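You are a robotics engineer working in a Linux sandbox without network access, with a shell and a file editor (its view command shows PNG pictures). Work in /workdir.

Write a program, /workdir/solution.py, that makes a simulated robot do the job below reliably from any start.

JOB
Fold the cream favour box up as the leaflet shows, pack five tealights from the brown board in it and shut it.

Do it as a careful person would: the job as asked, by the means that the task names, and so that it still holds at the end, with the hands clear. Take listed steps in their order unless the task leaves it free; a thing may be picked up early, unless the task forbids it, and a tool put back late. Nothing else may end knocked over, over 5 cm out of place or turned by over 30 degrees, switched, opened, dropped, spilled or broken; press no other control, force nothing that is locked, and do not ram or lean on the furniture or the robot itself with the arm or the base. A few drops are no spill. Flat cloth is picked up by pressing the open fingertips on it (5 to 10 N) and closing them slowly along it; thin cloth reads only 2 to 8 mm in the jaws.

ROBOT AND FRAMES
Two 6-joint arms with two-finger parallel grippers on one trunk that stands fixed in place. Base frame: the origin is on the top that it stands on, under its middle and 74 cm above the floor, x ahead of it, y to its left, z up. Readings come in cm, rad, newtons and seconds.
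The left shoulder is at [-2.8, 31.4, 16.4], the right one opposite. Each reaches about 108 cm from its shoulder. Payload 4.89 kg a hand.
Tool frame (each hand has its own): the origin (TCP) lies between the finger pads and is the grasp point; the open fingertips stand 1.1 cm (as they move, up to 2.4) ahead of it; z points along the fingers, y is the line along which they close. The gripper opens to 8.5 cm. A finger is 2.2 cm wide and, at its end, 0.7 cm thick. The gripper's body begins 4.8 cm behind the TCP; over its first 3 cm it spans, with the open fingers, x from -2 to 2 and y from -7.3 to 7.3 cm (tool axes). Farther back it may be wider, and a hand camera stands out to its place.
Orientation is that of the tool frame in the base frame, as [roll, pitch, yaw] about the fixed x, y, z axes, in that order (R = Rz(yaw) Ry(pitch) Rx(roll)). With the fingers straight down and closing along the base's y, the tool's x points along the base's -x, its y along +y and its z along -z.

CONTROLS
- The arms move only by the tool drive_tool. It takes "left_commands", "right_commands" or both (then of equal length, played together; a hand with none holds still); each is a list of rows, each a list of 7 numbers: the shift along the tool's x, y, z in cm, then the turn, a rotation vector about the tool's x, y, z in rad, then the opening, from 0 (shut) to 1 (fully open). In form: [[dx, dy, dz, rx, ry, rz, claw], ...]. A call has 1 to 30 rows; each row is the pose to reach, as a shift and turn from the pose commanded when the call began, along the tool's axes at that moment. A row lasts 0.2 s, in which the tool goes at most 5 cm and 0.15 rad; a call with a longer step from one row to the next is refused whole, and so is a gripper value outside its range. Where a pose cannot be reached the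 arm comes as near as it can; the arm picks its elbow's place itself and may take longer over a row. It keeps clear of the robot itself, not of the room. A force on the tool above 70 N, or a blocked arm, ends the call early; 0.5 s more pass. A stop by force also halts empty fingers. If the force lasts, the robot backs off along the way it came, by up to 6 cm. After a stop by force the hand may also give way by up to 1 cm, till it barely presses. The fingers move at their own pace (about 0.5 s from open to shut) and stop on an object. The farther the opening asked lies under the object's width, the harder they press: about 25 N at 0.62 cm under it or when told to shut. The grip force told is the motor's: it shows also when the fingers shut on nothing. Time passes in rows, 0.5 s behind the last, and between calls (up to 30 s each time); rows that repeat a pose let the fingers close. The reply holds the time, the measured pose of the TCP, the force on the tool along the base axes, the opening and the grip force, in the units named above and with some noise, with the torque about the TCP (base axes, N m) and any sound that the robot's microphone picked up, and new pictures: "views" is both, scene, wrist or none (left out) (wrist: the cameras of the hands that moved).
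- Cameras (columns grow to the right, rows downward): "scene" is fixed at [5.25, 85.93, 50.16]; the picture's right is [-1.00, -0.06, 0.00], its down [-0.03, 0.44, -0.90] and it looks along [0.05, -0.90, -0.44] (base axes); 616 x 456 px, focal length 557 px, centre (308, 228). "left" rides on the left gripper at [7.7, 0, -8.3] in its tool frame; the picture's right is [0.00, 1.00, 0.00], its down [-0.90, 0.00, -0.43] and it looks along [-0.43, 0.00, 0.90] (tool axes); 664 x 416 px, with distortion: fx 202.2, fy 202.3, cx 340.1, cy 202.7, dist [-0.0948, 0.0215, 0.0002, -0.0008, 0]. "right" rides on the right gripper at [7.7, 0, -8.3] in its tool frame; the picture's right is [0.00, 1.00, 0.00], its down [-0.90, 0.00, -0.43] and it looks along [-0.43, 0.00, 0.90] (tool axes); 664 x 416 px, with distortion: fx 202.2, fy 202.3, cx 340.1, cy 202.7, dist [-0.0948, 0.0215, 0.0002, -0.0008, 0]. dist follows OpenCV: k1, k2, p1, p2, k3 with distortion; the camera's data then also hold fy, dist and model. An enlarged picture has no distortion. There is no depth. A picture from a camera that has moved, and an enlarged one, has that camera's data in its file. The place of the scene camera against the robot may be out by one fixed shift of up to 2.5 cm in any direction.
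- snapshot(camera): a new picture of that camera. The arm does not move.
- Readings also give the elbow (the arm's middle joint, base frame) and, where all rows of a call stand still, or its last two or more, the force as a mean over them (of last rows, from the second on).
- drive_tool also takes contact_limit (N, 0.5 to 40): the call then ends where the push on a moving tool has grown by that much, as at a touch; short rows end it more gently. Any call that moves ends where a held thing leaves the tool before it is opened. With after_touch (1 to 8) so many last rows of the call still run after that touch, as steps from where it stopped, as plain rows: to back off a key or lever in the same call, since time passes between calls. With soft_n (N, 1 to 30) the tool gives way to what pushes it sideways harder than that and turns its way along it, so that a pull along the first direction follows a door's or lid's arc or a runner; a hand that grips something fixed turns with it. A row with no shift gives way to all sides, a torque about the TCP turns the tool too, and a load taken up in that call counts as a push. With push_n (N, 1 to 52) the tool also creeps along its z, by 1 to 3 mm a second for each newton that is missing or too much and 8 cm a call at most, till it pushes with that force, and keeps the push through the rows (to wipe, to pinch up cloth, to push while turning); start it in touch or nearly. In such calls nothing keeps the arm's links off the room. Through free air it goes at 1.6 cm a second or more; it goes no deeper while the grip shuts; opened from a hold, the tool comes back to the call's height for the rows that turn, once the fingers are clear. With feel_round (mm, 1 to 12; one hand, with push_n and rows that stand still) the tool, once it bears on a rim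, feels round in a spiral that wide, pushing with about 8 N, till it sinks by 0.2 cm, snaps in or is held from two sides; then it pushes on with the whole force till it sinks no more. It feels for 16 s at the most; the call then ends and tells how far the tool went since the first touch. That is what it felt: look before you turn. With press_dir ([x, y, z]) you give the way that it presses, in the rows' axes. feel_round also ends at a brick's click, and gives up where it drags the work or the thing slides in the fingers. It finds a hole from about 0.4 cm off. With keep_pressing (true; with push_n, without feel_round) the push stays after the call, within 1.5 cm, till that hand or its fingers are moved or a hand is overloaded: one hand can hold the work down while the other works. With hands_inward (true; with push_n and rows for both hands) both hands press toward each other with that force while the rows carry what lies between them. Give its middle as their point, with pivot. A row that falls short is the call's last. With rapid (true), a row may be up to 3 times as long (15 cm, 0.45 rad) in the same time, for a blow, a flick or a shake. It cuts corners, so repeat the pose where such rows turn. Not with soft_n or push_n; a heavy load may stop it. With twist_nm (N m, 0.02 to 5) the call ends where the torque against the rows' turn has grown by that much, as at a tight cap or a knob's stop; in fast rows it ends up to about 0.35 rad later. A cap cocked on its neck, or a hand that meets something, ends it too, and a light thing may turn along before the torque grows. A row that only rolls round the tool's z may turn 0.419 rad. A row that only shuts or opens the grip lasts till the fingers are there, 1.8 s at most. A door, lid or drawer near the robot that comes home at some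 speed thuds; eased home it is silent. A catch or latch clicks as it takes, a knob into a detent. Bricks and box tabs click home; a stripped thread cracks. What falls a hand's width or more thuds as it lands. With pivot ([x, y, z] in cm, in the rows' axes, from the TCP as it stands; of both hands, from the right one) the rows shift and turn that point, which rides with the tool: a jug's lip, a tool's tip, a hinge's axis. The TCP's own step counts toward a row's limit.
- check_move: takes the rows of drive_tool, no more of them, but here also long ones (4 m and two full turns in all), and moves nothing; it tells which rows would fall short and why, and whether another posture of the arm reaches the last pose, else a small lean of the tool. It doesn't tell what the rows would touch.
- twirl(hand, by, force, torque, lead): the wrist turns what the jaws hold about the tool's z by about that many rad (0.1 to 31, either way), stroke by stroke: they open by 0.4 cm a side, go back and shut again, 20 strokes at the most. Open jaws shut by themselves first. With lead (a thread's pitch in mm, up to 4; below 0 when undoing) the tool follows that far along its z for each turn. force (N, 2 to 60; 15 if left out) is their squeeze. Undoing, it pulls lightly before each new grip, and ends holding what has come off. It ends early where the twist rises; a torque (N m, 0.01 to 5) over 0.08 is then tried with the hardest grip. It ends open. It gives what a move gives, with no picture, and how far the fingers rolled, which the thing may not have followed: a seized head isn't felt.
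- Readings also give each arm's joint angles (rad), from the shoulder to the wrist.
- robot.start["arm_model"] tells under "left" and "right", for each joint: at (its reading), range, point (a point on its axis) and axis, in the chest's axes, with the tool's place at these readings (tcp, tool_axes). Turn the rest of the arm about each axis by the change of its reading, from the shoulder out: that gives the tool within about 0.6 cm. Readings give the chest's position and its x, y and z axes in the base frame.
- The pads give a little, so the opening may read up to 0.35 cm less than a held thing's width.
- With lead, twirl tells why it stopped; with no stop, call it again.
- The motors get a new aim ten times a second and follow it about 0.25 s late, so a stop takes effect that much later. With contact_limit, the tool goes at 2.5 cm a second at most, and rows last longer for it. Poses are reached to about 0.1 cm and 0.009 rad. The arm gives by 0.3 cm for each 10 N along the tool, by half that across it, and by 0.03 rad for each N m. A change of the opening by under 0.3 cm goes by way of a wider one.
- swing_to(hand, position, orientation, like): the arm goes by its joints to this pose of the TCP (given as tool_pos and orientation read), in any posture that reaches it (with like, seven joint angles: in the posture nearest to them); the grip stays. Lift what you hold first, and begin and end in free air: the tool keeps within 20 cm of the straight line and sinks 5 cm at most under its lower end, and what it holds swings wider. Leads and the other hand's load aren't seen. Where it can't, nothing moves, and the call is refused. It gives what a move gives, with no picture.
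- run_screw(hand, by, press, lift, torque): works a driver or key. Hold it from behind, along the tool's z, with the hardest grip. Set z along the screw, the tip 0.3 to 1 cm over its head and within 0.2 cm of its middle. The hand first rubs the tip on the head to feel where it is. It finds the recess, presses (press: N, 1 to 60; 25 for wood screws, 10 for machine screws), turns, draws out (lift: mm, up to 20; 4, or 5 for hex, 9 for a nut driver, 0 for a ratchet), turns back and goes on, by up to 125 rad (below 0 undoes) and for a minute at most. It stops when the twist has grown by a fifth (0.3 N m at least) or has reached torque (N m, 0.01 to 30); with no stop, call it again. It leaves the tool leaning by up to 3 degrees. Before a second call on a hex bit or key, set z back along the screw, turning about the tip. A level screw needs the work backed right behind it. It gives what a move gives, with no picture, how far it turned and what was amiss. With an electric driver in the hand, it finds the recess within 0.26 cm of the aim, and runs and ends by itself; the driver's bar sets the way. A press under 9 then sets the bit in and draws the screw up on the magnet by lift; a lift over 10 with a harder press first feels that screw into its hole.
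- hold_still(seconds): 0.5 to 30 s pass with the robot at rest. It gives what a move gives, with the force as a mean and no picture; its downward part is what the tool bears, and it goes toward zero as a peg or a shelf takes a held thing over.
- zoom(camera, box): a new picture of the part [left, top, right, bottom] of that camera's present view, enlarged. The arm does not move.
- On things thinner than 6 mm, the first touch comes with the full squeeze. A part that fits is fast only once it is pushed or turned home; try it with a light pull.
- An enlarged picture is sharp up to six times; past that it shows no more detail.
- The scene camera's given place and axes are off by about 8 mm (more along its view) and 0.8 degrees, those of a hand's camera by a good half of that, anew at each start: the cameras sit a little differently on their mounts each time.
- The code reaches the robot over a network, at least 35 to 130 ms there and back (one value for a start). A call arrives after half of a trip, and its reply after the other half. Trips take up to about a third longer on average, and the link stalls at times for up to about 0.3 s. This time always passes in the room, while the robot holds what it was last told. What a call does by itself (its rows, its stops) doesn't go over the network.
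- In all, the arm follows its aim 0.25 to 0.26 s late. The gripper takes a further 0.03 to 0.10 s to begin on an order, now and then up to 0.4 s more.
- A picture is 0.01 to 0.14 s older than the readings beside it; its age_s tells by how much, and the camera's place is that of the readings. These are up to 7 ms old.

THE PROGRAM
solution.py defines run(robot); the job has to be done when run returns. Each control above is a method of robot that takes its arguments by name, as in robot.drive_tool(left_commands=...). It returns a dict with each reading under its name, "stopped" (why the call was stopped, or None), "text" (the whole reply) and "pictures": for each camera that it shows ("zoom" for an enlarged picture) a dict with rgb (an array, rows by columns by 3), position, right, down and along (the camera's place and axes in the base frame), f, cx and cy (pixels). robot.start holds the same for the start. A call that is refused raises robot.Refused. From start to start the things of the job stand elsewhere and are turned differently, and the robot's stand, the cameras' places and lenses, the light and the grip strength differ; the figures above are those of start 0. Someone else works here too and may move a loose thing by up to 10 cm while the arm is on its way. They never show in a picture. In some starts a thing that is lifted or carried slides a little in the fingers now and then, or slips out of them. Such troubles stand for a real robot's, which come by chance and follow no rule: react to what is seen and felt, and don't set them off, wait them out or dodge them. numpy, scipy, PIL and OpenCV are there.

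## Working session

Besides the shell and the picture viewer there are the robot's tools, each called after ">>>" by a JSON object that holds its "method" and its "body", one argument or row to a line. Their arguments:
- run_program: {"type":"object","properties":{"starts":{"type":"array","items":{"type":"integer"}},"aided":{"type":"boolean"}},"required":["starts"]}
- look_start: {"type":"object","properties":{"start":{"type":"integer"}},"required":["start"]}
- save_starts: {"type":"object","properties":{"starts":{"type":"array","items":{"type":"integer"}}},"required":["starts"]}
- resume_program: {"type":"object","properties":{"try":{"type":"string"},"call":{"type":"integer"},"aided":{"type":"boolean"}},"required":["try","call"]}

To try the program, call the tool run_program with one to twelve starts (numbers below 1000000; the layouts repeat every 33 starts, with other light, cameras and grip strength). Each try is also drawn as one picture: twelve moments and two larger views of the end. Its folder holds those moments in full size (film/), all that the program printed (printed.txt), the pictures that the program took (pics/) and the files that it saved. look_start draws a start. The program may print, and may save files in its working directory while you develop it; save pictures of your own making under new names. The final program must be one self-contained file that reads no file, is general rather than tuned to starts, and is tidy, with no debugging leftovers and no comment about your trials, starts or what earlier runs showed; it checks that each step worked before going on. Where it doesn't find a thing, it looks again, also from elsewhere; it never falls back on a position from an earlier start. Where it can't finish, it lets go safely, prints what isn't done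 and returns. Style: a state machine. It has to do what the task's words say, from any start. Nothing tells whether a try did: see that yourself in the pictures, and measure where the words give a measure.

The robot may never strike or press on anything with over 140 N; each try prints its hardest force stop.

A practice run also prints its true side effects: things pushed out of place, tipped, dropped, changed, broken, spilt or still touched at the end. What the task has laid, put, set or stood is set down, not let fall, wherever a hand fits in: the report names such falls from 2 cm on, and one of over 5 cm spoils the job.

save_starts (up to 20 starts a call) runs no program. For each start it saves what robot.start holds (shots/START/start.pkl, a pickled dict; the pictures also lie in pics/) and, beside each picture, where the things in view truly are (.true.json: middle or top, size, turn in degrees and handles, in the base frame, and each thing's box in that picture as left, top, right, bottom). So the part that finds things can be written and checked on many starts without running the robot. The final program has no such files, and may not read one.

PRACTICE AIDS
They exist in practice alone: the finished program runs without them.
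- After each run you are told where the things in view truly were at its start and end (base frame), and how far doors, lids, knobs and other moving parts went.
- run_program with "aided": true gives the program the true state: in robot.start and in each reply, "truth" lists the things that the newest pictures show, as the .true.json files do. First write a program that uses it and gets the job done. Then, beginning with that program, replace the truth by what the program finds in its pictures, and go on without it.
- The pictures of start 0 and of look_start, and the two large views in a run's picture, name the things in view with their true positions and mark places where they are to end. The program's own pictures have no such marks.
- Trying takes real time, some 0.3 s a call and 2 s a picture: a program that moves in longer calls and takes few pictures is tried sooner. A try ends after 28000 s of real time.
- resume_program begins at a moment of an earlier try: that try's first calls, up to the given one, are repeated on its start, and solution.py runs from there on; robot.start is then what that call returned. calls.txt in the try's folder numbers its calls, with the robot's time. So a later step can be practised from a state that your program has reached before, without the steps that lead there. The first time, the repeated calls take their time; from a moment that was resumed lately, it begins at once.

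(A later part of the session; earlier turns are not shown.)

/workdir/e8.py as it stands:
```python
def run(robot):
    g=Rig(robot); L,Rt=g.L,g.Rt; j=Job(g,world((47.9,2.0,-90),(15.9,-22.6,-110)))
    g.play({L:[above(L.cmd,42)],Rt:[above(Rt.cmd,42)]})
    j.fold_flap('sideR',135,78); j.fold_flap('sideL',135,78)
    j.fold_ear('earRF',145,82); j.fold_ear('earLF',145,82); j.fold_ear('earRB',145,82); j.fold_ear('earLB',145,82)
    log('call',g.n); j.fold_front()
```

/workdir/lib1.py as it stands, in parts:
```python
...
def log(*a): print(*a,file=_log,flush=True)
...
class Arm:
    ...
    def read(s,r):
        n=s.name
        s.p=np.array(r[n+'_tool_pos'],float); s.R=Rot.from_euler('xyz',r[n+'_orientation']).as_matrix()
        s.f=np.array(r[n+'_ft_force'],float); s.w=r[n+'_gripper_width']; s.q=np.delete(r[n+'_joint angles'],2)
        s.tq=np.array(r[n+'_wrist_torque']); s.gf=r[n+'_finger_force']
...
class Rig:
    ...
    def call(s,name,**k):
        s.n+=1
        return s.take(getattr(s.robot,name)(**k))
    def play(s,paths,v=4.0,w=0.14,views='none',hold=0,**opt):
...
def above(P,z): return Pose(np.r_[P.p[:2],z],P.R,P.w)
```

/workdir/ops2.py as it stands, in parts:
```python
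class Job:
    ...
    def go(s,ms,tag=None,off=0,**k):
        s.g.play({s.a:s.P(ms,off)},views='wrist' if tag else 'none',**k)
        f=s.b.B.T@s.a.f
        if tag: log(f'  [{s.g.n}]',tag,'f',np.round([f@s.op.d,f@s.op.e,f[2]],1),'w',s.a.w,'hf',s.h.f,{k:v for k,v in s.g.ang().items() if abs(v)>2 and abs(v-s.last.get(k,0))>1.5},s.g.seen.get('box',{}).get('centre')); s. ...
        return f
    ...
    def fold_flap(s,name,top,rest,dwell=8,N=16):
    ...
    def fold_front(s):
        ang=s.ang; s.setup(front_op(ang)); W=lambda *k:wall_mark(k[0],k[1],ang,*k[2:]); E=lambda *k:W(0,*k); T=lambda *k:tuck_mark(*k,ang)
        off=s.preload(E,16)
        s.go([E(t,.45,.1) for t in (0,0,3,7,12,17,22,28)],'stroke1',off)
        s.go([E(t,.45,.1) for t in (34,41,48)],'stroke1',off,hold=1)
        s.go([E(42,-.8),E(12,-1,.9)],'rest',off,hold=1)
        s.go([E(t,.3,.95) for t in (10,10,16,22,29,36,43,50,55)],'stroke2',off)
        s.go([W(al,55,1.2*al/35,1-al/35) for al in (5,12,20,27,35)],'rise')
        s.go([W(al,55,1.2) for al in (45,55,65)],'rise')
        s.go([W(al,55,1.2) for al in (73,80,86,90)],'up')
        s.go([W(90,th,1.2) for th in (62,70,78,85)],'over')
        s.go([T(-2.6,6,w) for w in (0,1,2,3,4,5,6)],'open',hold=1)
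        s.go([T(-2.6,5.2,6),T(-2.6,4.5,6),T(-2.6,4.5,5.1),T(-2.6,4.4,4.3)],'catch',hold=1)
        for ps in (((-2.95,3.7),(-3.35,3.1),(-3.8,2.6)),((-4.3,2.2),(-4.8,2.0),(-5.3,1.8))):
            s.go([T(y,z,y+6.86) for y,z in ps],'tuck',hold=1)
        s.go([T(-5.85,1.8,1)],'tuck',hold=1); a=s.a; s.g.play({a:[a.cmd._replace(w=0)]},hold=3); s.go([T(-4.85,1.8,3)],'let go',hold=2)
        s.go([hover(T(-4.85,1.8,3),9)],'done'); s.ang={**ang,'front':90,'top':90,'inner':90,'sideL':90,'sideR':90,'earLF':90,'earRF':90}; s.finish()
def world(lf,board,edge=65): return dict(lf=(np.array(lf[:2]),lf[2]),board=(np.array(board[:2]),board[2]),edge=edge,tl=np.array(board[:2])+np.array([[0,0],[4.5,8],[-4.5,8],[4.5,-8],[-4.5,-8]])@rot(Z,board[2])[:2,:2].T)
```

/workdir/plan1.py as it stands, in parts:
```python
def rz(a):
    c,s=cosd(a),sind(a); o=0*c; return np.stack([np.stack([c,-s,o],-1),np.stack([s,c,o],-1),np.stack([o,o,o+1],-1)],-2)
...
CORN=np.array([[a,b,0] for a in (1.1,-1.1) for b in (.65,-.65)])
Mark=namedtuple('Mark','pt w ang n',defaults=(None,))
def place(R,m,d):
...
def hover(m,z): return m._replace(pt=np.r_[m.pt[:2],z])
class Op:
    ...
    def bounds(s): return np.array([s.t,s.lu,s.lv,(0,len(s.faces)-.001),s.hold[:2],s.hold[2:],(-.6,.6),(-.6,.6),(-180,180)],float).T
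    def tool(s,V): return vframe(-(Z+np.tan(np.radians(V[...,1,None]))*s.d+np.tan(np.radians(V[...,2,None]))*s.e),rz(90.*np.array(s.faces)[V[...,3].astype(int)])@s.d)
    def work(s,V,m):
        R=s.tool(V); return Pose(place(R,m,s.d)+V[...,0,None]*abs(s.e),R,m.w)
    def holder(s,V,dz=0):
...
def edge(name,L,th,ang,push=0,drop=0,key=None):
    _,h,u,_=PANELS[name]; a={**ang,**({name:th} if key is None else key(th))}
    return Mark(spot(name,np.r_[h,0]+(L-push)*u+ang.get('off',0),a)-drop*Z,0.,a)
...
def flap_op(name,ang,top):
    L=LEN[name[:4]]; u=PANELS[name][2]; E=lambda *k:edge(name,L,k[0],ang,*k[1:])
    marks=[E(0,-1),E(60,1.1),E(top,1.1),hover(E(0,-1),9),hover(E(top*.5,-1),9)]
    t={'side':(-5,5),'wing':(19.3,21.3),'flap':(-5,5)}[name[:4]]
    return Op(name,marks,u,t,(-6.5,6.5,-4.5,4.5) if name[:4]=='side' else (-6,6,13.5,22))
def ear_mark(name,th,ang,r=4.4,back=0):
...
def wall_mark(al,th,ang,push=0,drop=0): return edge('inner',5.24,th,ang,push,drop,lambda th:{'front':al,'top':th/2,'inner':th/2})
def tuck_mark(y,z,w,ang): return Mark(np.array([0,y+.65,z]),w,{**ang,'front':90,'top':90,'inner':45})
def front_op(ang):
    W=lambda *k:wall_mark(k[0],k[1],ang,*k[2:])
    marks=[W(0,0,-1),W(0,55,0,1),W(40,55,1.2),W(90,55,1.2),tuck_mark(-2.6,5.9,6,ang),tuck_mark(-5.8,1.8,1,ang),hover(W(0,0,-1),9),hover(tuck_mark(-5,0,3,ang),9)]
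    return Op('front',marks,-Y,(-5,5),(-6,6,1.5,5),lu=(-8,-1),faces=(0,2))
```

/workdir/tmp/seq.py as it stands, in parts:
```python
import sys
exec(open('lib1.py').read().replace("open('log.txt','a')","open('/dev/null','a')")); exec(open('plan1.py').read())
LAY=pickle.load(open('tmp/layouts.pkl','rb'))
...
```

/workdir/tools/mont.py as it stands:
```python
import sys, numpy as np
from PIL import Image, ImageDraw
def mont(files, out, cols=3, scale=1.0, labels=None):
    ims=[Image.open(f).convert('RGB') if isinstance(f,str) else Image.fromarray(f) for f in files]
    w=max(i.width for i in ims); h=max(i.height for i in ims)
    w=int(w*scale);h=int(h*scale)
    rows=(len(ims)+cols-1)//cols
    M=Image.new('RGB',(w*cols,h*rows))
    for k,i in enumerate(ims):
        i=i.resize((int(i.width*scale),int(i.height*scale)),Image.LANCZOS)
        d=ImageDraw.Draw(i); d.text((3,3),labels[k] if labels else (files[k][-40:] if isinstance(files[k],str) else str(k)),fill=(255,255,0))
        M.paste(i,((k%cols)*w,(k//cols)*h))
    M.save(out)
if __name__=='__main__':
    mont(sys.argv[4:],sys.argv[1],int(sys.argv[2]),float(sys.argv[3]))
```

View /workdir/tmp/m1.png

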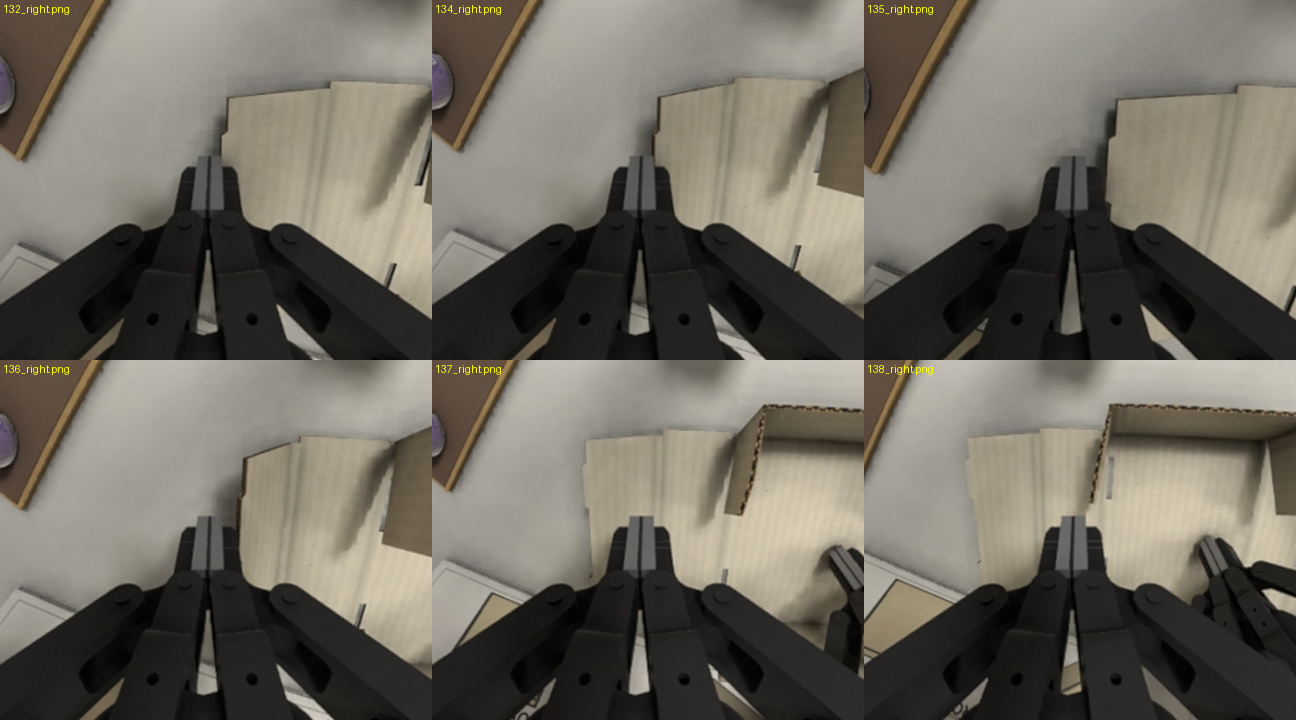

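```bash
cd /workdir; python - <<'E'
s=open('plan1.py').read()
s=s.replace("Mark=namedtuple('Mark','pt w ang n',defaults=(None,))","Mark=namedtuple('Mark','pt w ang n roll',defaults=(None,0))")
s=s.replace("def tool(s,V): return","def tool(s,V,roll): return").replace("rz(90.*np.array(s.faces)[V[...,3].astype(int)])@s.d)","rz(90.*np.array(s.faces)[V[...,3].astype(int)]+roll*np.sign(V[...,3]-2))@s.d)")
s=s.replace("R=s.tool(V); return","R=s.tool(V,m.roll); return")
s=s.replace("'top':90,'inner':45})","'top':90,'inner':45},None,90)")
s=s.replace("W(90,55,1.2),tuck_mark","W(90,55,1.2),W(90,85,1.2)._replace(roll=45),tuck_mark").replace("lu=(-8,-1),faces=(0,2))","lu=(-8,-1),faces=(1,3,1,3))")
s=s.replace("if name[:4]=='side' else (-6,6,13.5,22))","if name[:4]=='side' else (-6,6,13.5,22),faces=(1,3))")
open('plan1.py','w').write(s)
s=open('ops2.py').read()
s=s.replace("""        s.go([W(90,th,1.2) for th in (62,70,78,85)],'over')
""","""        s.go([W(90,th,1.2) for th in (62,70,78,85)],'over')
        s.go([W(90,85,1.2)._replace(roll=r) for r in range(10,91,10)],'rolled')
""")
s=s.replace("""        s.go([E(t,.45,.1) for t in (0,0,3,7,12,17,22,28)],'stroke1',off)
        s.go([E(t,.45,.1) for t in (34,41,48)],'stroke1',off,hold=1)""","""        s.go([E(t,.45,.1) for t in (0,0,3,7,12,17,22,28,34,41,48)],'stroke1',off,hold=1)""")
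s=s.replace("s.go([W(al,55,1.2*al/35,1-al/35) for al in (5,12,20,27,35)],'rise')","s.go([W(al,55,.3+.9*al/35,1-al/35) for al in (5,12,20)],'rise',off*.5); s.go([W(al,55,.3+.9*al/35,1-al/35) for al in (27,35)],'rise')")
open('ops2.py','w').write(s)
s=open('e8.py').read()
s=s[:s.index("def run")]+'''def run(robot):
    g=Rig(robot); L,Rt=g.L,g.Rt; j=Job(g,world((47.9,2.0,-90),(15.9,-22.6,-110)))
    j.ang=dict(sideR=71,sideL=70,earRF=84,earLF=82,earRB=84,earLB=84)
    j.fold_front()
'''
open('e8.py','w').write(s)
E
cat lib1.py plan1.py ops2.py e8.py > solution.py
```

```text
(no output)
```

>>> {"method": "resume_program", "body": {
  "try": "029_start11",
  "call": 96,
  "aided": true
}}

```text
start 11: the program ran to its end; ended at 357 s after 28 calls; force stops 0; side effects: none; picture: runs/030_start11/film.png
truly, at the start (base frame, cm): cream favour box middle [13.4, 22.5, 0.2], turned 3.0 degrees; tealight middle [6.8, -24.2, 1.9], turned -127.0 degrees; cream favour box inside top [13.4, 22.6, 0.3], turned 3.0 degrees; tealight middle [9.9, -15.7, 1.9], turned -144.0 degrees; tealight middle [21.9, -29.6, 1.9], turned -76.0 degrees; tealight middle [24.9, -21.1, 1.9], turned -93.0 degrees; box leaflet middle [47.9, 2.0, 13.3], turned -90.0 degrees; cream favour box right front ear middle [25.2, 13.9, 0.2], turned to -0.0 degrees (shut 90.0, open 0.0); brown board middle [15.9, -22.6, 0.5], turned -110.0 degrees; cream favour box inner wall middle [14.3, 7.2, 0.2], turned to 0.0 degrees (shut 90.0, open 0.0); cream favour box wall top middle [14.1, 10.2, 0.2], turned to -0.0 degrees (shut 90.0, open 0.0); cream favour box right side middle [24.7, 23.1, 0.2], turned to -0.0 degrees (shut 90.0, open 0.0)
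truly, at the end (base frame, cm): cream favour box middle [22.8, 13.0, 0.2], turned 18.0 degrees; tealight middle [6.8, -24.2, 1.9], turned -127.0 degrees; cream favour box inside top [22.8, 13.2, 0.3], turned 18.0 degrees; tealight middle [9.9, -15.7, 1.9], turned -144.0 degrees; tealight middle [21.9, -29.6, 1.9], turned -76.0 degrees; tealight middle [24.9, -21.1, 1.9], turned -93.0 degrees; tealight middle [15.9, -22.6, 1.9], turned -110.0 degrees; cream favour box right back ear middle [26.8, 21.3, 3.3], turned to 82.9 degrees (shut 90.0, open 0.0); cream favour box right side middle [31.5, 15.8, 2.8], turned to 78.9 degrees (shut 90.0, open 0.0); cream favour box inner wall middle [25.6, 4.5, 7.6], turned to 35.6 degrees (shut 90.0, open 0.0); cream favour box right front ear middle [30.8, 8.7, 3.3], turned to 85.1 degrees (shut 90.0, open 0.0); cream favour box left back ear middle [14.6, 17.3, 3.5], turned to 85.1 degrees (shut 90.0, open 0.0); cream favour box back wall middle [19.9, 21.9, 0.2], turned to -0.0 degrees (shut 90.0, open 0.0); cream favour box wall top middle [25.8, 3.7, 4.8], turned to 21.5 degrees (shut 90.0, open 0.0); cream favour box front wall middle [25.3, 5.2, 2.3], turned to 54.3 degrees (shut 90.0, open 0.0); cream favour box left side middle [13.9, 10.2, 2.7], turned to 74.9 degrees (shut 90.0, open 0.0)
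truly, parts that move: cream favour box right front ear turns from 90 (shut) to 0 (open) degrees: -0 at the start, -0 to 143.9 on the way, 85.1 at the end; cream favour box inner wall turns from 90 (shut) to 0 (open) degrees: 0 at the start, 0 to 66.2 on the way, 35.6 at the end; cream favour box wall top turns from 90 (shut) to 0 (open) degrees: -0 at the start, -0 to 42.7 on the way, 21.5 at the end; cream favour box right side turns from 90 (shut) to 0 (open) degrees: -0 at the start, -0 to 133.7 on the way, 78.9 at the end; cream favour box left side turns from 90 (shut) to 0 (open) degrees: -0 at the start, -0 to 127.4 on the way, 74.9 at the end; cream favour box left front ear turns from 90 (shut) to 0 (open) degrees: -0 at the start, -0 to 134.8 on the way, 84.3 at the end; cream favour box front wall turns from 90 (shut) to 0 (open) degrees: -0 at the start, -0.7 to 96 on the way, 54.3 at the end; cream favour box left back ear turns from 90 (shut) to 0 (open) degrees: 0 at the start, 0 to 144.8 on the way, 85.1 at the end
```

```bash
cd /workdir; cat $(ls -d runs/* | tail -1)/log.txt | cut -c1-190
```

```text
front fixed 2.3 1 [  22.8    12.6    18.     -1.2    -6.58  -10.18    1.84    3.22    3.04    0.26    0.09 -108.42] 4.7
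[4] hold t=307.8 l d=[0.01 0.11 1.22] f=[-8.1  1.2 34.2] w=0.0 gf=28.4 {'Rback ear': 82.9, 'Rside': 71.5, 'Rfront ear': 84.9, 'Lback ear': 85.3, 'Lside': 68.3} ([22.8, 12.6, 0.1], 18.0, 0)
  [7] preload f [14.4 -0.9  6.4] w 0.01 hf [-7.7  2.3 33.9] {'Rback ear': 82.9, 'Rside': 71.5, 'Rfront ear': 84.9, 'Lback ear': 85.3, 'Lfront ear': 78.8} [22.8, 12.6, 0.1]
  [8] stroke1 f [ 7.1 -4.2  4.8] w 0.01 hf [-6.7  3.1 34. ] {'inner wall': 21.6, 'wall top': 26.6} [22.9, 12.6, 0.1]
  [9] rest f [-0.3  0.3  0.2] w 0.01 hf [-5.8  3.  32.4] {'inner wall': 5.9, 'wall top': 8.3, 'Lside': 68.3} [22.9, 12.6, 0.1]
  [10] stroke2 f [ 5.9 -1.3  3.4] w 0.01 hf [-5.3  2.8 34.1] {'inner wall': 22.5, 'wall top': 34.4} [22.9, 12.6, 0.1]
  [11] rise f [2.8 1.8 1.2] w 0.01 hf [-5.5  3.1 33. ] {'inner wall': 20.5, 'front wall': 20.9} [22.9, 12.6, 0.1]
  [12] rise f [ 1.5 -0.2  0.6] w 0.01 hf [-5.6  3.1 34.3] {'wall top': 34.1, 'front wall': 36.4} [22.9, 12.6, 0.1]
  [13] rise f [ 0.6 -1.6  1.8] w 0.01 hf [-5.4  2.2 32.6] {'inner wall': 17.1, 'wall top': 31.2, 'front wall': 68.4} [22.9, 12.6, 0.1]
  [14] up f [1.8 0.1 1.6] w 0.01 hf [-5.8  3.3 34.2] {'wall top': 28.9, 'front wall': 94.0, 'Rfront ear': 104.1, 'Lfront ear': 105.8} [22.9, 12.6, 0.1]
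  [15] over f [-0.3 -1.4  9.1] w 0.01 hf [-6.   3.5 32.7] {'inner wall': 32.1, 'wall top': 37.8, 'Rside': 75.4, 'front wall': 95.8, 'Lfront ear': 116.7, 'Rfront ear': 115.9, 'Lside': 74.8} [
  [16] rolled f [ 1.2 -2.7  4.6] w 0.01 hf [-6.1  2.4 33.1] {'wall top': 40.7, 'Lfront ear': 118.3, 'Rfront ear': 118.3} [22.9, 12.6, 0.1]
  [17] open f [-0.9  0.8  5.5] w 6.16 hf [-4.   3.5 32.2] {'wall top': 42.7, 'front wall': 90.8, 'Lfront ear': 109.6, 'Rfront ear': 105.9} [22.9, 12.6, 0.1]
  [18] catch f [ 2.1 -0.4  4. ] w 4.59 hf [-4.7  2.8 33.4] {'wall top': 40.4, 'front wall': 94.0, 'Lfront ear': 111.2, 'Rfront ear': 112.7} [22.9, 12.6, 0.1]
  [19] tuck f [-0.8 -1.6 26.4] w 3.92 hf [-4.2  2.7 32.7] {'wall top': 38.8, 'inner wall': 36.9, 'front wall': 96.0, 'Rside': 76.4, 'Lfront ear': 125.7, 'Rfront ear': 124.5, 'Lside': 73.6} [
  [20] tuck f [-15.1  -0.4  35.7] w 3.98 hf [-3.9  3.4 32.6] {'wall top': 26.7, 'inner wall': 54.6, 'front wall': 94.1, 'Lfront ear': 122.6, 'Rfront ear': 117.0} [22.9, 12.6, 0.1]
  [21] tuck f [-16.8  -1.4  34.2] w 3.96 hf [-4.3  2.5 33.3] {'wall top': 25.1, 'inner wall': 58.5, 'front wall': 92.1, 'Lfront ear': 120.2, 'Rfront ear': 114.2} [22.9, 12.6, 0.1]
  lost at row 3 of 3
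  [24] let go f [-9.6 -1.7 37.6] w 3.77 hf [ 0.3 -0.6  3.6] {'inner wall': 64.6, 'front wall': 94.4, 'Rside': 79.6, 'Lfront ear': 115.1, 'Rfront ear': 120.2, 'Lside': 79.7} [22.9, 12.8, 0.1]
  [25] done f [ 0.8 -0.2  0.3] w 3.18 hf [0.4 0.5 4. ] {'inner wall': 40.9, 'front wall': 67.6, 'Lfront ear': 82.5, 'Rfront ear': 85.2} [22.9, 12.8, 0.2]
```

```bash
cd /workdir; python - <<'E'
s=open('e8.py').read()
s=s[:s.index("def run")]+'''def run(robot):
    g=Rig(robot); L,Rt=g.L,g.Rt; j=Job(g,world((47.9,2.0,-90),(15.9,-22.6,-110)))
    g.play({L:[above(L.cmd,42)],Rt:[above(Rt.cmd,42)]}); j.finish=lambda:0
    j.fold_flap('sideR',135,78,0); E=lambda *k:edge('sideR',5.26,k[0],{},*k[1:])
    j.go([hover(E(50,-1),9),E(50,-.5,1)])
    for top,dw in ((135,10),(135,30),(135,60),(145,10),(155,10),(165,10),(165,30)):
        j.go([E(t,1.1) for t in np.linspace(70,top,10)],f'over {top} {dw}',hold=2)
        for k in range(0,dw,30): g.call('hold_still',seconds=min(30,dw))
        log('   f',j.b.B.T@j.a.f)
        j.go([E(t,1.1) for t in np.linspace(top,62,8)]+[E(55,0,1)],'released',hold=2)
'''
open('e10.py','w').write(s)
E
cat lib1.py plan1.py ops2.py e10.py > solution.py
```

```text
(no output)
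```

>>> {"method": "run_program", "body": {
  "starts": [11,44],
  "aided": true
}}

```text
start 11: the program ran to its end; ended at 241 s after 37 calls; force stops 0; side effects: favour is still touched; picture: runs/031_start11/film.png
truly, at the start (base frame, cm): cream favour box middle [13.4, 22.5, 0.2], turned 3.0 degrees; tealight middle [6.8, -24.2, 1.9], turned -127.0 degrees; cream favour box inside top [13.4, 22.6, 0.3], turned 3.0 degrees; tealight middle [9.9, -15.7, 1.9], turned -144.0 degrees; tealight middle [21.9, -29.6, 1.9], turned -76.0 degrees; tealight middle [24.9, -21.1, 1.9], turned -93.0 degrees; box leaflet middle [47.9, 2.0, 13.3], turned -90.0 degrees; cream favour box right front ear middle [25.2, 13.9, 0.2], turned to -0.0 degrees (shut 90.0, open 0.0); brown board middle [15.9, -22.6, 0.5], turned -110.0 degrees; cream favour box inner wall middle [14.3, 7.2, 0.2], turned to 0.0 degrees (shut 90.0, open 0.0); cream favour box wall top middle [14.1, 10.2, 0.2], turned to -0.0 degrees (shut 90.0, open 0.0); cream favour box right side middle [24.7, 23.1, 0.2], turned to -0.0 degrees (shut 90.0, open 0.0)
truly, at the end (base frame, cm): cream favour box middle [13.5, 22.3, 0.2], turned 3.0 degrees; tealight middle [6.8, -24.2, 1.9], turned -127.0 degrees; cream favour box inside top [13.5, 22.5, 0.3], turned 3.0 degrees; tealight middle [9.9, -15.7, 1.9], turned -144.0 degrees; tealight middle [21.9, -29.6, 1.9], turned -76.0 degrees; tealight middle [24.9, -21.1, 1.9], turned -93.0 degrees; tealight middle [15.9, -22.6, 1.9], turned -110.0 degrees; cream favour box right front ear middle [24.2, 14.2, 2.9], turned to -37.5 degrees (shut 90.0, open 0.0); cream favour box right side middle [21.9, 22.8, 2.8], turned to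 94.4 degrees (shut 90.0, open 0.0); cream favour box left side middle [2.2, 21.7, 0.2], turned to 0.2 degrees (shut 90.0, open 0.0); cream favour box front wall middle [14.0, 13.0, 0.2], turned to 0.1 degrees (shut 90.0, open 0.0); cream favour box left front ear middle [2.7, 12.4, 0.2], turned to 0.0 degrees (shut 90.0, open 0.0); cream favour box wall top middle [14.2, 10.0, 0.2], turned to -0.0 degrees (shut 90.0, open 0.0); cream favour box back wall middle [13.0, 31.6, 0.2], turned to 0.1 degrees (shut 90.0, open 0.0); cream favour box left back ear middle [1.7, 30.9, 0.2], turned to 0.1 degrees (shut 90.0, open 0.0); cream favour box right back ear middle [23.3, 31.5, 2.9], turned to -39.0 degrees (shut 90.0, open 0.0)
truly, parts that move: cream favour box right front ear turns from 90 (shut) to 0 (open) degrees: -0 at the start, -66.9 to -0 on the way, -37.5 at the end; cream favour box inner wall turns from 90 (shut) to 0 (open) degrees: 0 at the start, 0 to 0 on the way, -0 at the end; cream favour box wall top turns from 90 (shut) to 0 (open) degrees: -0 at the start, -0 to -0 on the way, -0 at the end; cream favour box right side turns from 90 (shut) to 0 (open) degrees: -0 at the start, -0 to 158.1 on the way, 94.4 at the end; cream favour box left side turns from 90 (shut) to 0 (open) degrees: -0 at the start, -0 to 0.2 on the way, 0.2 at the end; cream favour box front wall turns from 90 (shut) to 0 (open) degrees: -0 at the start, -0 to 0.1 on the way, 0.1 at the end; cream favour box left front ear turns from 90 (shut) to 0 (open) degrees: -0 at the start, -0 to -0 on the way, 0 at the end; cream favour box back wall turns from 90 (shut) to 0 (open) degrees: -0 at the start, -0 to 0.1 on the way, 0.1 at the end

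start 44: the program crashed; ended at 11 s after 6 calls; force stops 0; side effects: favour is still touched; picture: runs/031_start44/film.png
truly, at the start (base frame, cm): cream favour box middle [13.4, 22.5, 0.2], turned 3.0 degrees; tealight middle [6.8, -24.2, 1.9], turned -127.0 degrees; cream favour box inside top [13.4, 22.6, 0.3], turned 3.0 degrees; tealight middle [9.9, -15.7, 1.9], turned -144.0 degrees; tealight middle [21.9, -29.6, 1.9], turned -76.0 degrees; tealight middle [24.9, -21.1, 1.9], turned -93.0 degrees; tealight middle [15.9, -22.6, 1.9], turned -110.0 degrees; box leaflet middle [47.9, 2.0, 13.3], turned -90.0 degrees; cream favour box right front ear middle [25.2, 13.9, 0.2], turned to -0.0 degrees (shut 90.0, open 0.0); brown board middle [15.9, -22.6, 0.5], turned -110.0 degrees
truly, at the end (base frame, cm): cream favour box middle [13.4, 22.5, 0.2], turned 3.0 degrees; tealight middle [6.8, -24.2, 1.9], turned -127.0 degrees; tealight middle [9.9, -15.7, 1.9], turned -144.0 degrees; tealight middle [21.9, -29.6, 1.9], turned -76.0 degrees; tealight middle [24.9, -21.1, 1.9], turned -93.0 degrees; tealight middle [15.9, -22.6, 1.9], turned -110.0 degrees; cream favour box left side middle [2.1, 21.8, 0.2], turned to 0.1 degrees (shut 90.0, open 0.0); cream favour box front wall middle [13.9, 13.1, 0.2], turned to 0.0 degrees (shut 90.0, open 0.0); cream favour box left front ear middle [2.6, 12.6, 0.2], turned to 0.0 degrees (shut 90.0, open 0.0); cream favour box wall top middle [14.1, 10.2, 0.2], turned to -0.0 degrees (shut 90.0, open 0.0); cream favour box back wall middle [12.9, 31.8, 0.2], turned to 0.0 degrees (shut 90.0, open 0.0); cream favour box left back ear middle [1.6, 31.1, 0.2], turned to 0.1 degrees (shut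 90.0, open 0.0); cream favour box inner wall middle [14.2, 7.2, 0.2], turned to -0.0 degrees (shut 90.0, open 0.0); cream favour box right side middle [24.7, 23.1, 0.2], turned to 0.0 degrees (shut 90.0, open 0.0); cream favour box right front ear middle [25.2, 13.8, 0.2], turned to 0.0 degrees (shut 90.0, open 0.0); cream favour box right back ear middle [24.2, 32.3, 0.2], turned to 0.0 degrees (shut 90.0, open 0.0)
truly, parts that move: cream favour box right front ear turns from 90 (shut) to 0 (open) degrees: -0 at the start, -0 to -0 on the way, 0 at the end; cream favour box left side turns from 90 (shut) to 0 (open) degrees: -0 at the start, -0 to 0.1 on the way, 0.1 at the end; cream favour box front wall turns from 90 (shut) to 0 (open) degrees: -0 at the start, -0 to -0 on the way, 0 at the end; cream favour box left front ear turns from 90 (shut) to 0 (open) degrees: -0 at the start, -0 to -0 on the way, 0 at the end; cream favour box back wall turns from 90 (shut) to 0 (open) degrees: -0 at the start, -0 to 0.1 on the way, 0 at the end; cream favour box wall top turns from 90 (shut) to 0 (open) degrees: -0 at the start, -0 to -0 on the way, -0 at the end; cream favour box left back ear turns from 90 (shut) to 0 (open) degrees: 0 at the start, 0 to 0.1 on the way, 0.1 at the end; cream favour box inner wall turns from 90 (shut) to 0 (open) degrees: 0 at the start, 0 to 0 on the way, -0 at the end
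Traceback (most recent call last):
  File "solution.py", line 407, in run
    j.fold_flap('sideR',135,78,0); E=lambda *k:edge('sideR',5.26,k[0],{},*k[1:])
    ~~~~~~~~~~~^^^^^^^^^^^^^^^^^^
  File "solution.py", line 371, in fold_flap
    ang=s.ang; s.setup(flap_op(name,ang,top)); L=LEN[name[:4]]; E=lambda *k:edge(name,L,k[0],ang,*k[1:])
               ~~~~~~~^^^^^^^^^^^^^^^^^^^^^^^
  File "solution.py", line 353, in setup
    g.st('hold',h); s.goto(a,s.P([hover(op.marks[0],9)])[0])
                    ~~~~~~^^^^^^^^^^^^^^^^^^^^^^^^^^^^^^^^^^
  File "solution.py", line 322, in goto
    try: g.transit(a,P)
         ~~~~~~~~~^^^^^
  File "solution.py", line 172, in transit
    assert np.linalg.norm(a.p-goal.p)<1,'transit fell short'
           ^^^^^^^^^^^^^^^^^^^^^^^^^^^^
AssertionError: transit fell short
```

```bash
cd /workdir; for d in $(ls -d runs/* | tail -2); do tail -n +6 $d/log.txt | cut -c1-150; done
```

```text
  [12] stroke2 f [ 9.8 -2.1  5.7] w 0.0 hf [-5.9  6.1 35.9] {'Rside': 49.4} [13.4, 22.4, 0.1]
  [13] over f [1.8 1.3 2.3] w 0.0 hf [-5.5  6.4 35.4] {'Rside': 133.1} [13.4, 22.4, 0.2]
  [14] released f [-0.1  0.7 -0.6] w 0.0 hf [-4.7  5.6 34.8] {'Rside': 68.5} [13.4, 22.4, 0.2]
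  [16] over 135 10 f [1.3 0.9 2.7] w 0.0 hf [-5.2  4.8 34.7] {'Rside': 134.0} [13.4, 22.4, 0.2]
   f [ 1.27 -0.67  1.9 ]
  [18] released f [-0.6  0.1 -0.1] w 0.0 hf [-3.7  5.  34.2] {'Rside': 79.4} [13.4, 22.4, 0.2]
  [19] over 135 30 f [2.2 0.3 0.9] w 0.0 hf [-3.6  3.9 34.7] {'Rside': 134.2} [13.4, 22.4, 0.2]
   f [ 1.88 -0.4  -0.2 ]
  [21] released f [ 0.9 -0.1  0.4] w 0.0 hf [-4.1  3.3 34.5] {'Rside': 79.7} [13.5, 22.3, 0.2]
  [22] over 135 60 f [1.1 1.1 1.1] w 0.0 hf [-4.9  3.6 34.1] {'Rside': 133.6} [13.5, 22.3, 0.2]
   f [ 1.62 -1.49  1.5 ]
  [25] released f [-0.3  0.  -0.5] w 0.0 hf [-3.3  2.9 33.5] {'Rside': 79.7} [13.5, 22.3, 0.2]
  [26] over 145 10 f [ 6.7 -2.1  4.7] w 0.0 hf [-3.2  2.3 34.6] {'Rside': 141.3, 'Rfront ear': -13.0, 'Rback ear': -12.9} [13.5, 22.3, 0.2]
   f [ 6.39 -2.24  3.4 ]
  [28] released f [ 0.7 -0.6  0.1] w 0.0 hf [-4.1  1.8 33.1] {'Rside': 84.3} [13.5, 22.3, 0.2]
  [29] over 155 10 f [ 9.4 -2.1  9.6] w 0.0 hf [-2.4  3.1 33.1] {'Rside': 145.8, 'Rfront ear': -23.8, 'Rback ear': -23.8} [13.5, 22.3, 0.1]
   f [ 6.91 -1.96  5.5 ]
  [31] released f [ 0.1 -0.  -0.8] w 0.0 hf [-3.2  2.1 33.7] {'Rside': 88.7, 'Rfront ear': -18.2, 'Rback ear': -18.2} [13.5, 22.3, 0.2]
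  [32] over 165 10 f [ 2.3 -2.3 12. ] w 0.0 hf [-3.7  1.5 33.7] {'Rfront ear': -56.6, 'Rside': 155.2, 'Rback ear': -56.6} [13.5, 22.3, 0.1]
   f [ 1.31 -1.77 10.1 ]
  [34] released f [0.7 0.1 0.1] w 0.0 hf [-3.2  1.7 33.5] {'Rfront ear': -37.5, 'Rside': 94.4, 'Rback ear': -39.0} [13.5, 22.3, 0.2]
  [35] over 165 30 f [ 3.2 -0.9  7.2] w 0.0 hf [-3.1  2.1 32.8] {'Rfront ear': -66.7, 'Rside': 157.9, 'Rback ear': -68.8} [13.5, 22.3, 0.1]
   f [ 1.93 -1.4   7.9 ]
  [37] released f [0.2 0.5 0.7] w 0.0 hf [-2.7  1.  33.8] {'Rfront ear': -37.5, 'Rside': 94.4, 'Rback ear': -39.0} [13.5, 22.3, 0.2]
[5] hold t=8.8 l d=[ 0.05 -0.11  1.08] f=[-1.6  9.  38.7] w=0.0 gf=24.6 {} ([13.4, 22.5, 0.2], 3.0, 0)
   note: the right forearm leant on something, up to 64 N | hardest press of base, trunk or arm so far: 63 N
  resync right [ 69.   -34.22  38.66] [ 19.97 -94.84  41.43]
  resync left [ 9.25 20.67  1.68] [ 9.29 20.51  2.83]
  stopped: stopped in row 3 (right hand): the arm was blocked (forearm on something outside); the com
```

```bash
cd /workdir; ls -l --time-style=full-iso runs/031_start11/{solution.py,log.txt,film.png} runs/031_start44/{solution.py,log.txt,film.png} | cut -c30-; python - <<'E'
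import pickle,numpy as np
np.set_printoptions(precision=2,suppress=True,linewidth=200)
for s in range(0,33,2):
    d=pickle.load(open(f'shots/{s}/start.pkl','rb')); print(s,np.round(d['left_tool_pos']),np.round(d['right_tool_pos']),np.delete(d['left_joint angles'],2)[:3],np.delete(d['right_joint angles'],2)[:3])
E
python tools/mont.py tmp/m1.png 3 .7 runs/031_start44/film/00* runs/031_start44/film/11* runs/031_start44/pics/000_scene.png
```

```text
172 1970-01-01 00:00:00.000000000 +0000 runs/031_start11/film.png
559 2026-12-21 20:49:58.415532574 +0000 runs/031_start11/log.txt
729 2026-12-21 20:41:35.353671265 +0000 runs/031_start11/solution.py
796 1970-01-01 00:00:00.000000000 +0000 runs/031_start44/film.png
761 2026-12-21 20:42:01.075516123 +0000 runs/031_start44/log.txt
729 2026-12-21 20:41:41.102127708 +0000 runs/031_start44/solution.py
0 [39. -2. 25.] [ 50. -61.  31.] [0.69 0.13 1.68] [-0.69 -0.07  1.73]
2 [55.  9. 32.] [ 48. -29.  26.] [0.37 0.21 1.42] [-0.01 -0.15  1.94]
4 [39. -2. 27.] [ 40. -54.  24.] [0.68 0.11 1.64] [-0.72 -0.37  2.13]
6 [56. -3. 31.] [ 33. -45.  33.] [0.53 0.4  1.18] [-0.62 -0.62  2.04]
8 [56.  1. 27.] [ 39. -49.  33.] [0.48 0.35 1.35] [-0.61 -0.44  1.95]
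10 [39. -2. 27.] [ 52. -57.  32.] [0.68 0.1  1.67] [-0.59 -0.06  1.69]
12 [39. -3. 25.] [ 34. -44.  27.] [0.7  0.13 1.66] [-0.58 -0.61  2.18]
14 [39. 52. 34.] [47.  0. 25.] [-0.68 -0.42  1.91] [0.57 0.23 1.57]
16 [44. 52. 27.] [47.  0. 27.] [-0.62 -0.28  2.01] [0.57 0.22 1.52]
18 [56.  4. 28.] [ 51. -49.  31.] [0.44 0.3  1.39] [-0.45 -0.13  1.78]
20 [49. 49. 26.] [47. -1. 28.] [-0.47 -0.15  1.94] [0.55 0.19 1.53]
22 [47. -3. 24.] [ 43. -48.  31.] [0.61 0.28 1.53] [-0.52 -0.34  1.95]
24 [47.  5. 34.] [ 45. -51.  30.] [0.49 0.11 1.47] [-0.56 -0.27  1.93]
26 [56.  6. 32.] [ 45. -45.  26.] [0.41 0.26 1.33] [-0.43 -0.28  2.04]
28 [47. -3. 25.] [ 51. -28.  25.] [0.61 0.27 1.5 ] [ 0.01 -0.06  1.87]
30 [47.  3. 31.] [ 40. -44.  24.] [0.52 0.15 1.51] [-0.46 -0.41  2.18]
32 [46. 12. 26.] [ 54. -28.  29.] [ 0.36 -0.01  1.81] [ 0.01 -0.01  1.72]
```

View /workdir/tmp/m1.png

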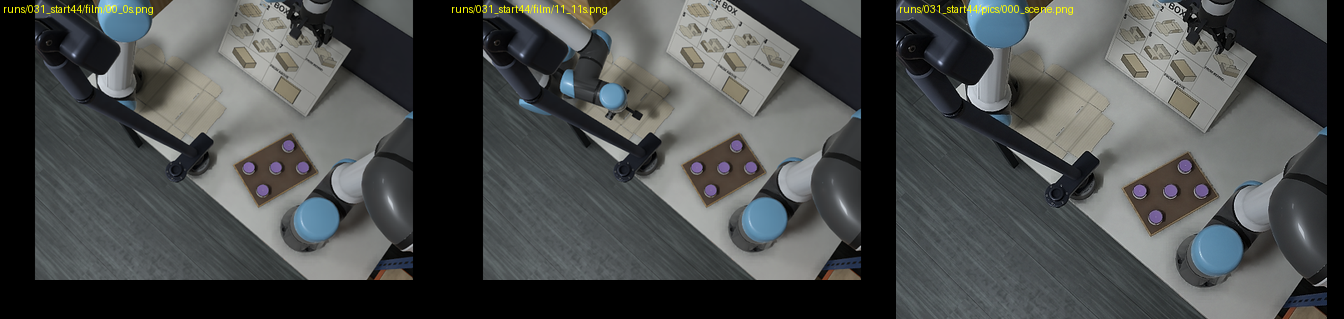

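```bash
cd /workdir; python - <<'E'
import pickle,numpy as np
np.set_printoptions(precision=2,suppress=True,linewidth=200)
for s in range(1,33,2):
    d=pickle.load(open(f'shots/{s}/start.pkl','rb')); print(s,np.round(d['left_tool_pos']),np.round(d['right_tool_pos']),np.delete(d['left_joint angles'],2)[:3],np.delete(d['right_joint angles'],2)[:3])
E
cat runs/031_start44/pics/000_right.json | cut -c1-150; cat runs/031_start44/calls.txt; python tools/mont.py tmp/m1.png 2 1 runs/031_start44/pics/000_right.png shots/11/pics/000_right.png
```

```text
1 [47.  2. 29.] [ 46. -49.  26.] [0.53 0.17 1.52] [-0.52 -0.25  2.  ]
3 [56.  1. 25.] [ 43. -56.  33.] [0.47 0.35 1.4 ] [-0.71 -0.27  1.85]
5 [53. 19. 31.] [ 52. -22.  28.] [0.2  0.04 1.63] [ 0.15 -0.01  1.75]
7 [58. 14. 27.] [ 52. -21.  33.] [0.27 0.21 1.53] [ 0.15 -0.02  1.64]
9 [39. -1. 25.] [ 41. -45.  32.] [0.67 0.1  1.71] [-0.48 -0.41  1.97]
11 [47. -6. 24.] [ 33. -51.  32.] [0.65 0.33 1.45] [-0.81 -0.6   2.06]
13 [56.  2. 24.] [ 36. -48.  30.] [0.47 0.35 1.43] [-0.64 -0.54  2.08]
15 [55. 11. 26.] [ 49. -28.  27.] [0.33 0.19 1.59] [ 0.02 -0.13  1.89]
17 [56. 22. 26.] [ 51. -23.  29.] [0.13 0.1  1.68] [ 0.11 -0.04  1.76]
19 [61. 52. 30.] [47.  3. 28.] [-0.41  0.13  1.56] [0.6  0.25 1.45]
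21 [32. 46. 31.] [47.  6. 26.] [-0.67 -0.65  2.1 ] [0.65 0.31 1.44]
23 [56.  6. 31.] [ 48. -41.  31.] [0.41 0.26 1.36] [-0.3  -0.21  1.85]
25 [56.  1. 25.] [ 53. -38.  29.] [0.47 0.35 1.41] [-0.21 -0.09  1.81]
27 [55. 11. 30.] [ 48. -29.  34.] [0.33 0.18 1.49] [ 0.   -0.16  1.74]
29 [38. 52. 34.] [47.  8. 27.] [-0.71 -0.43  1.92] [0.67 0.34 1.36]
31 [47. -0. 30.] [ 44. -47.  31.] [0.57 0.21 1.46] [-0.48 -0.31  1.92]
{"position": [9.83, -95.51, 44.88], "right": [0.0002, 1.0, 0.0001], "down": [0.9029, -0.0003, 0.4298], "along": [0.4298, 0.0, -0.9029], "f": 202.2, "c
1 1.4 s drive_tool
2 1.6 s snapshot
3 5.5 s drive_tool
4 7.7 s drive_tool
5 8.8 s drive_tool
6 10.8 s drive_tool
```

View /workdir/tmp/m1.png

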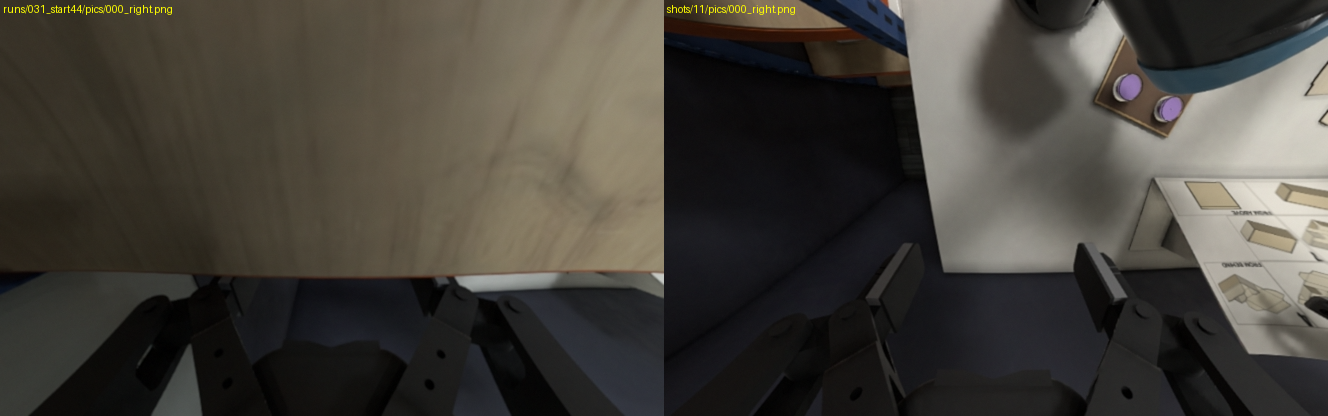

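>>> {"method": "save_starts", "body": {
  "starts": [33,34,35,36,37,38,39,40,41,42,43,44,45,46,47,48,49,50,51,52]
}}

```text
shots/33: start.pkl, pics/000_scene.true.json, pics/000_right.true.json, pics/000_left.true.json
shots/34: start.pkl, pics/000_scene.true.json, pics/000_right.true.json, pics/000_left.true.json
shots/35: start.pkl, pics/000_scene.true.json, pics/000_right.true.json, pics/000_left.true.json
shots/36: start.pkl, pics/000_scene.true.json, pics/000_right.true.json, pics/000_left.true.json
shots/37: start.pkl, pics/000_scene.true.json, pics/000_right.true.json, pics/000_left.true.json
shots/38: start.pkl, pics/000_scene.true.json, pics/000_right.true.json, pics/000_left.true.json
shots/39: start.pkl, pics/000_scene.true.json, pics/000_right.true.json, pics/000_left.true.json
shots/40: start.pkl, pics/000_scene.true.json, pics/000_right.true.json, pics/000_left.true.json
shots/41: start.pkl, pics/000_scene.true.json, pics/000_right.true.json, pics/000_left.true.json
shots/42: start.pkl, pics/000_scene.true.json, pics/000_right.true.json, pics/000_left.true.json
shots/43: start.pkl, pics/000_scene.true.json, pics/000_right.true.json, pics/000_left.true.json
shots/44: start.pkl, pics/000_scene.true.json, pics/000_right.true.json, pics/000_left.true.json
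shots/45: start.pkl, pics/000_scene.true.json, pics/000_right.true.json, pics/000_left.true.json
shots/46: start.pkl, pics/000_scene.true.json, pics/000_right.true.json, pics/000_left.true.json
shots/47: start.pkl, pics/000_scene.true.json, pics/000_right.true.json, pics/000_left.true.json
shots/48: start.pkl, pics/000_scene.true.json, pics/000_right.true.json, pics/000_left.true.json
shots/49: start.pkl, pics/000_scene.true.json, pics/000_right.true.json, pics/000_left.true.json
shots/50: start.pkl, pics/000_scene.true.json, pics/000_right.true.json, pics/000_left.true.json
shots/51: start.pkl, pics/000_scene.true.json, pics/000_right.true.json, pics/000_left.true.json
shots/52: start.pkl, pics/000_scene.true.json, pics/000_right.true.json, pics/000_left.true.json
```

>>> {"method": "save_starts", "body": {
  "starts": [77,110,143,176,209,1001,1002,1003,1004,1005,1006,1007,1008,1009,1010,1011,1012,1013,1014,1015]
}}

```text
shots/77: start.pkl, pics/000_scene.true.json, pics/000_right.true.json, pics/000_left.true.json
shots/110: start.pkl, pics/000_scene.true.json, pics/000_right.true.json, pics/000_left.true.json
shots/143: start.pkl, pics/000_scene.true.json, pics/000_right.true.json, pics/000_left.true.json
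shots/176: start.pkl, pics/000_scene.true.json, pics/000_right.true.json, pics/000_left.true.json
shots/209: start.pkl, pics/000_scene.true.json, pics/000_right.true.json, pics/000_left.true.json
shots/1001: start.pkl, pics/000_scene.true.json, pics/000_right.true.json, pics/000_left.true.json
shots/1002: start.pkl, pics/000_scene.true.json, pics/000_right.true.json, pics/000_left.true.json
shots/1003: start.pkl, pics/000_scene.true.json, pics/000_right.true.json, pics/000_left.true.json
shots/1004: start.pkl, pics/000_scene.true.json, pics/000_right.true.json, pics/000_left.true.json
shots/1005: start.pkl, pics/000_scene.true.json, pics/000_right.true.json, pics/000_left.true.json
shots/1006: start.pkl, pics/000_scene.true.json, pics/000_right.true.json, pics/000_left.true.json
shots/1007: start.pkl, pics/000_scene.true.json, pics/000_right.true.json, pics/000_left.true.json
shots/1008: start.pkl, pics/000_scene.true.json, pics/000_right.true.json, pics/000_left.true.json
shots/1009: start.pkl, pics/000_scene.true.json, pics/000_right.true.json, pics/000_left.true.json
shots/1010: start.pkl, pics/000_scene.true.json, pics/000_right.true.json, pics/000_left.true.json
shots/1011: start.pkl, pics/000_scene.true.json, pics/000_right.true.json, pics/000_left.true.json
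shots/1012: start.pkl, pics/000_scene.true.json, pics/000_right.true.json, pics/000_left.true.json
shots/1013: start.pkl, pics/000_scene.true.json, pics/000_right.true.json, pics/000_left.true.json
shots/1014: start.pkl, pics/000_scene.true.json, pics/000_right.true.json, pics/000_left.true.json
shots/1015: start.pkl, pics/000_scene.true.json, pics/000_right.true.json, pics/000_left.true.json
```

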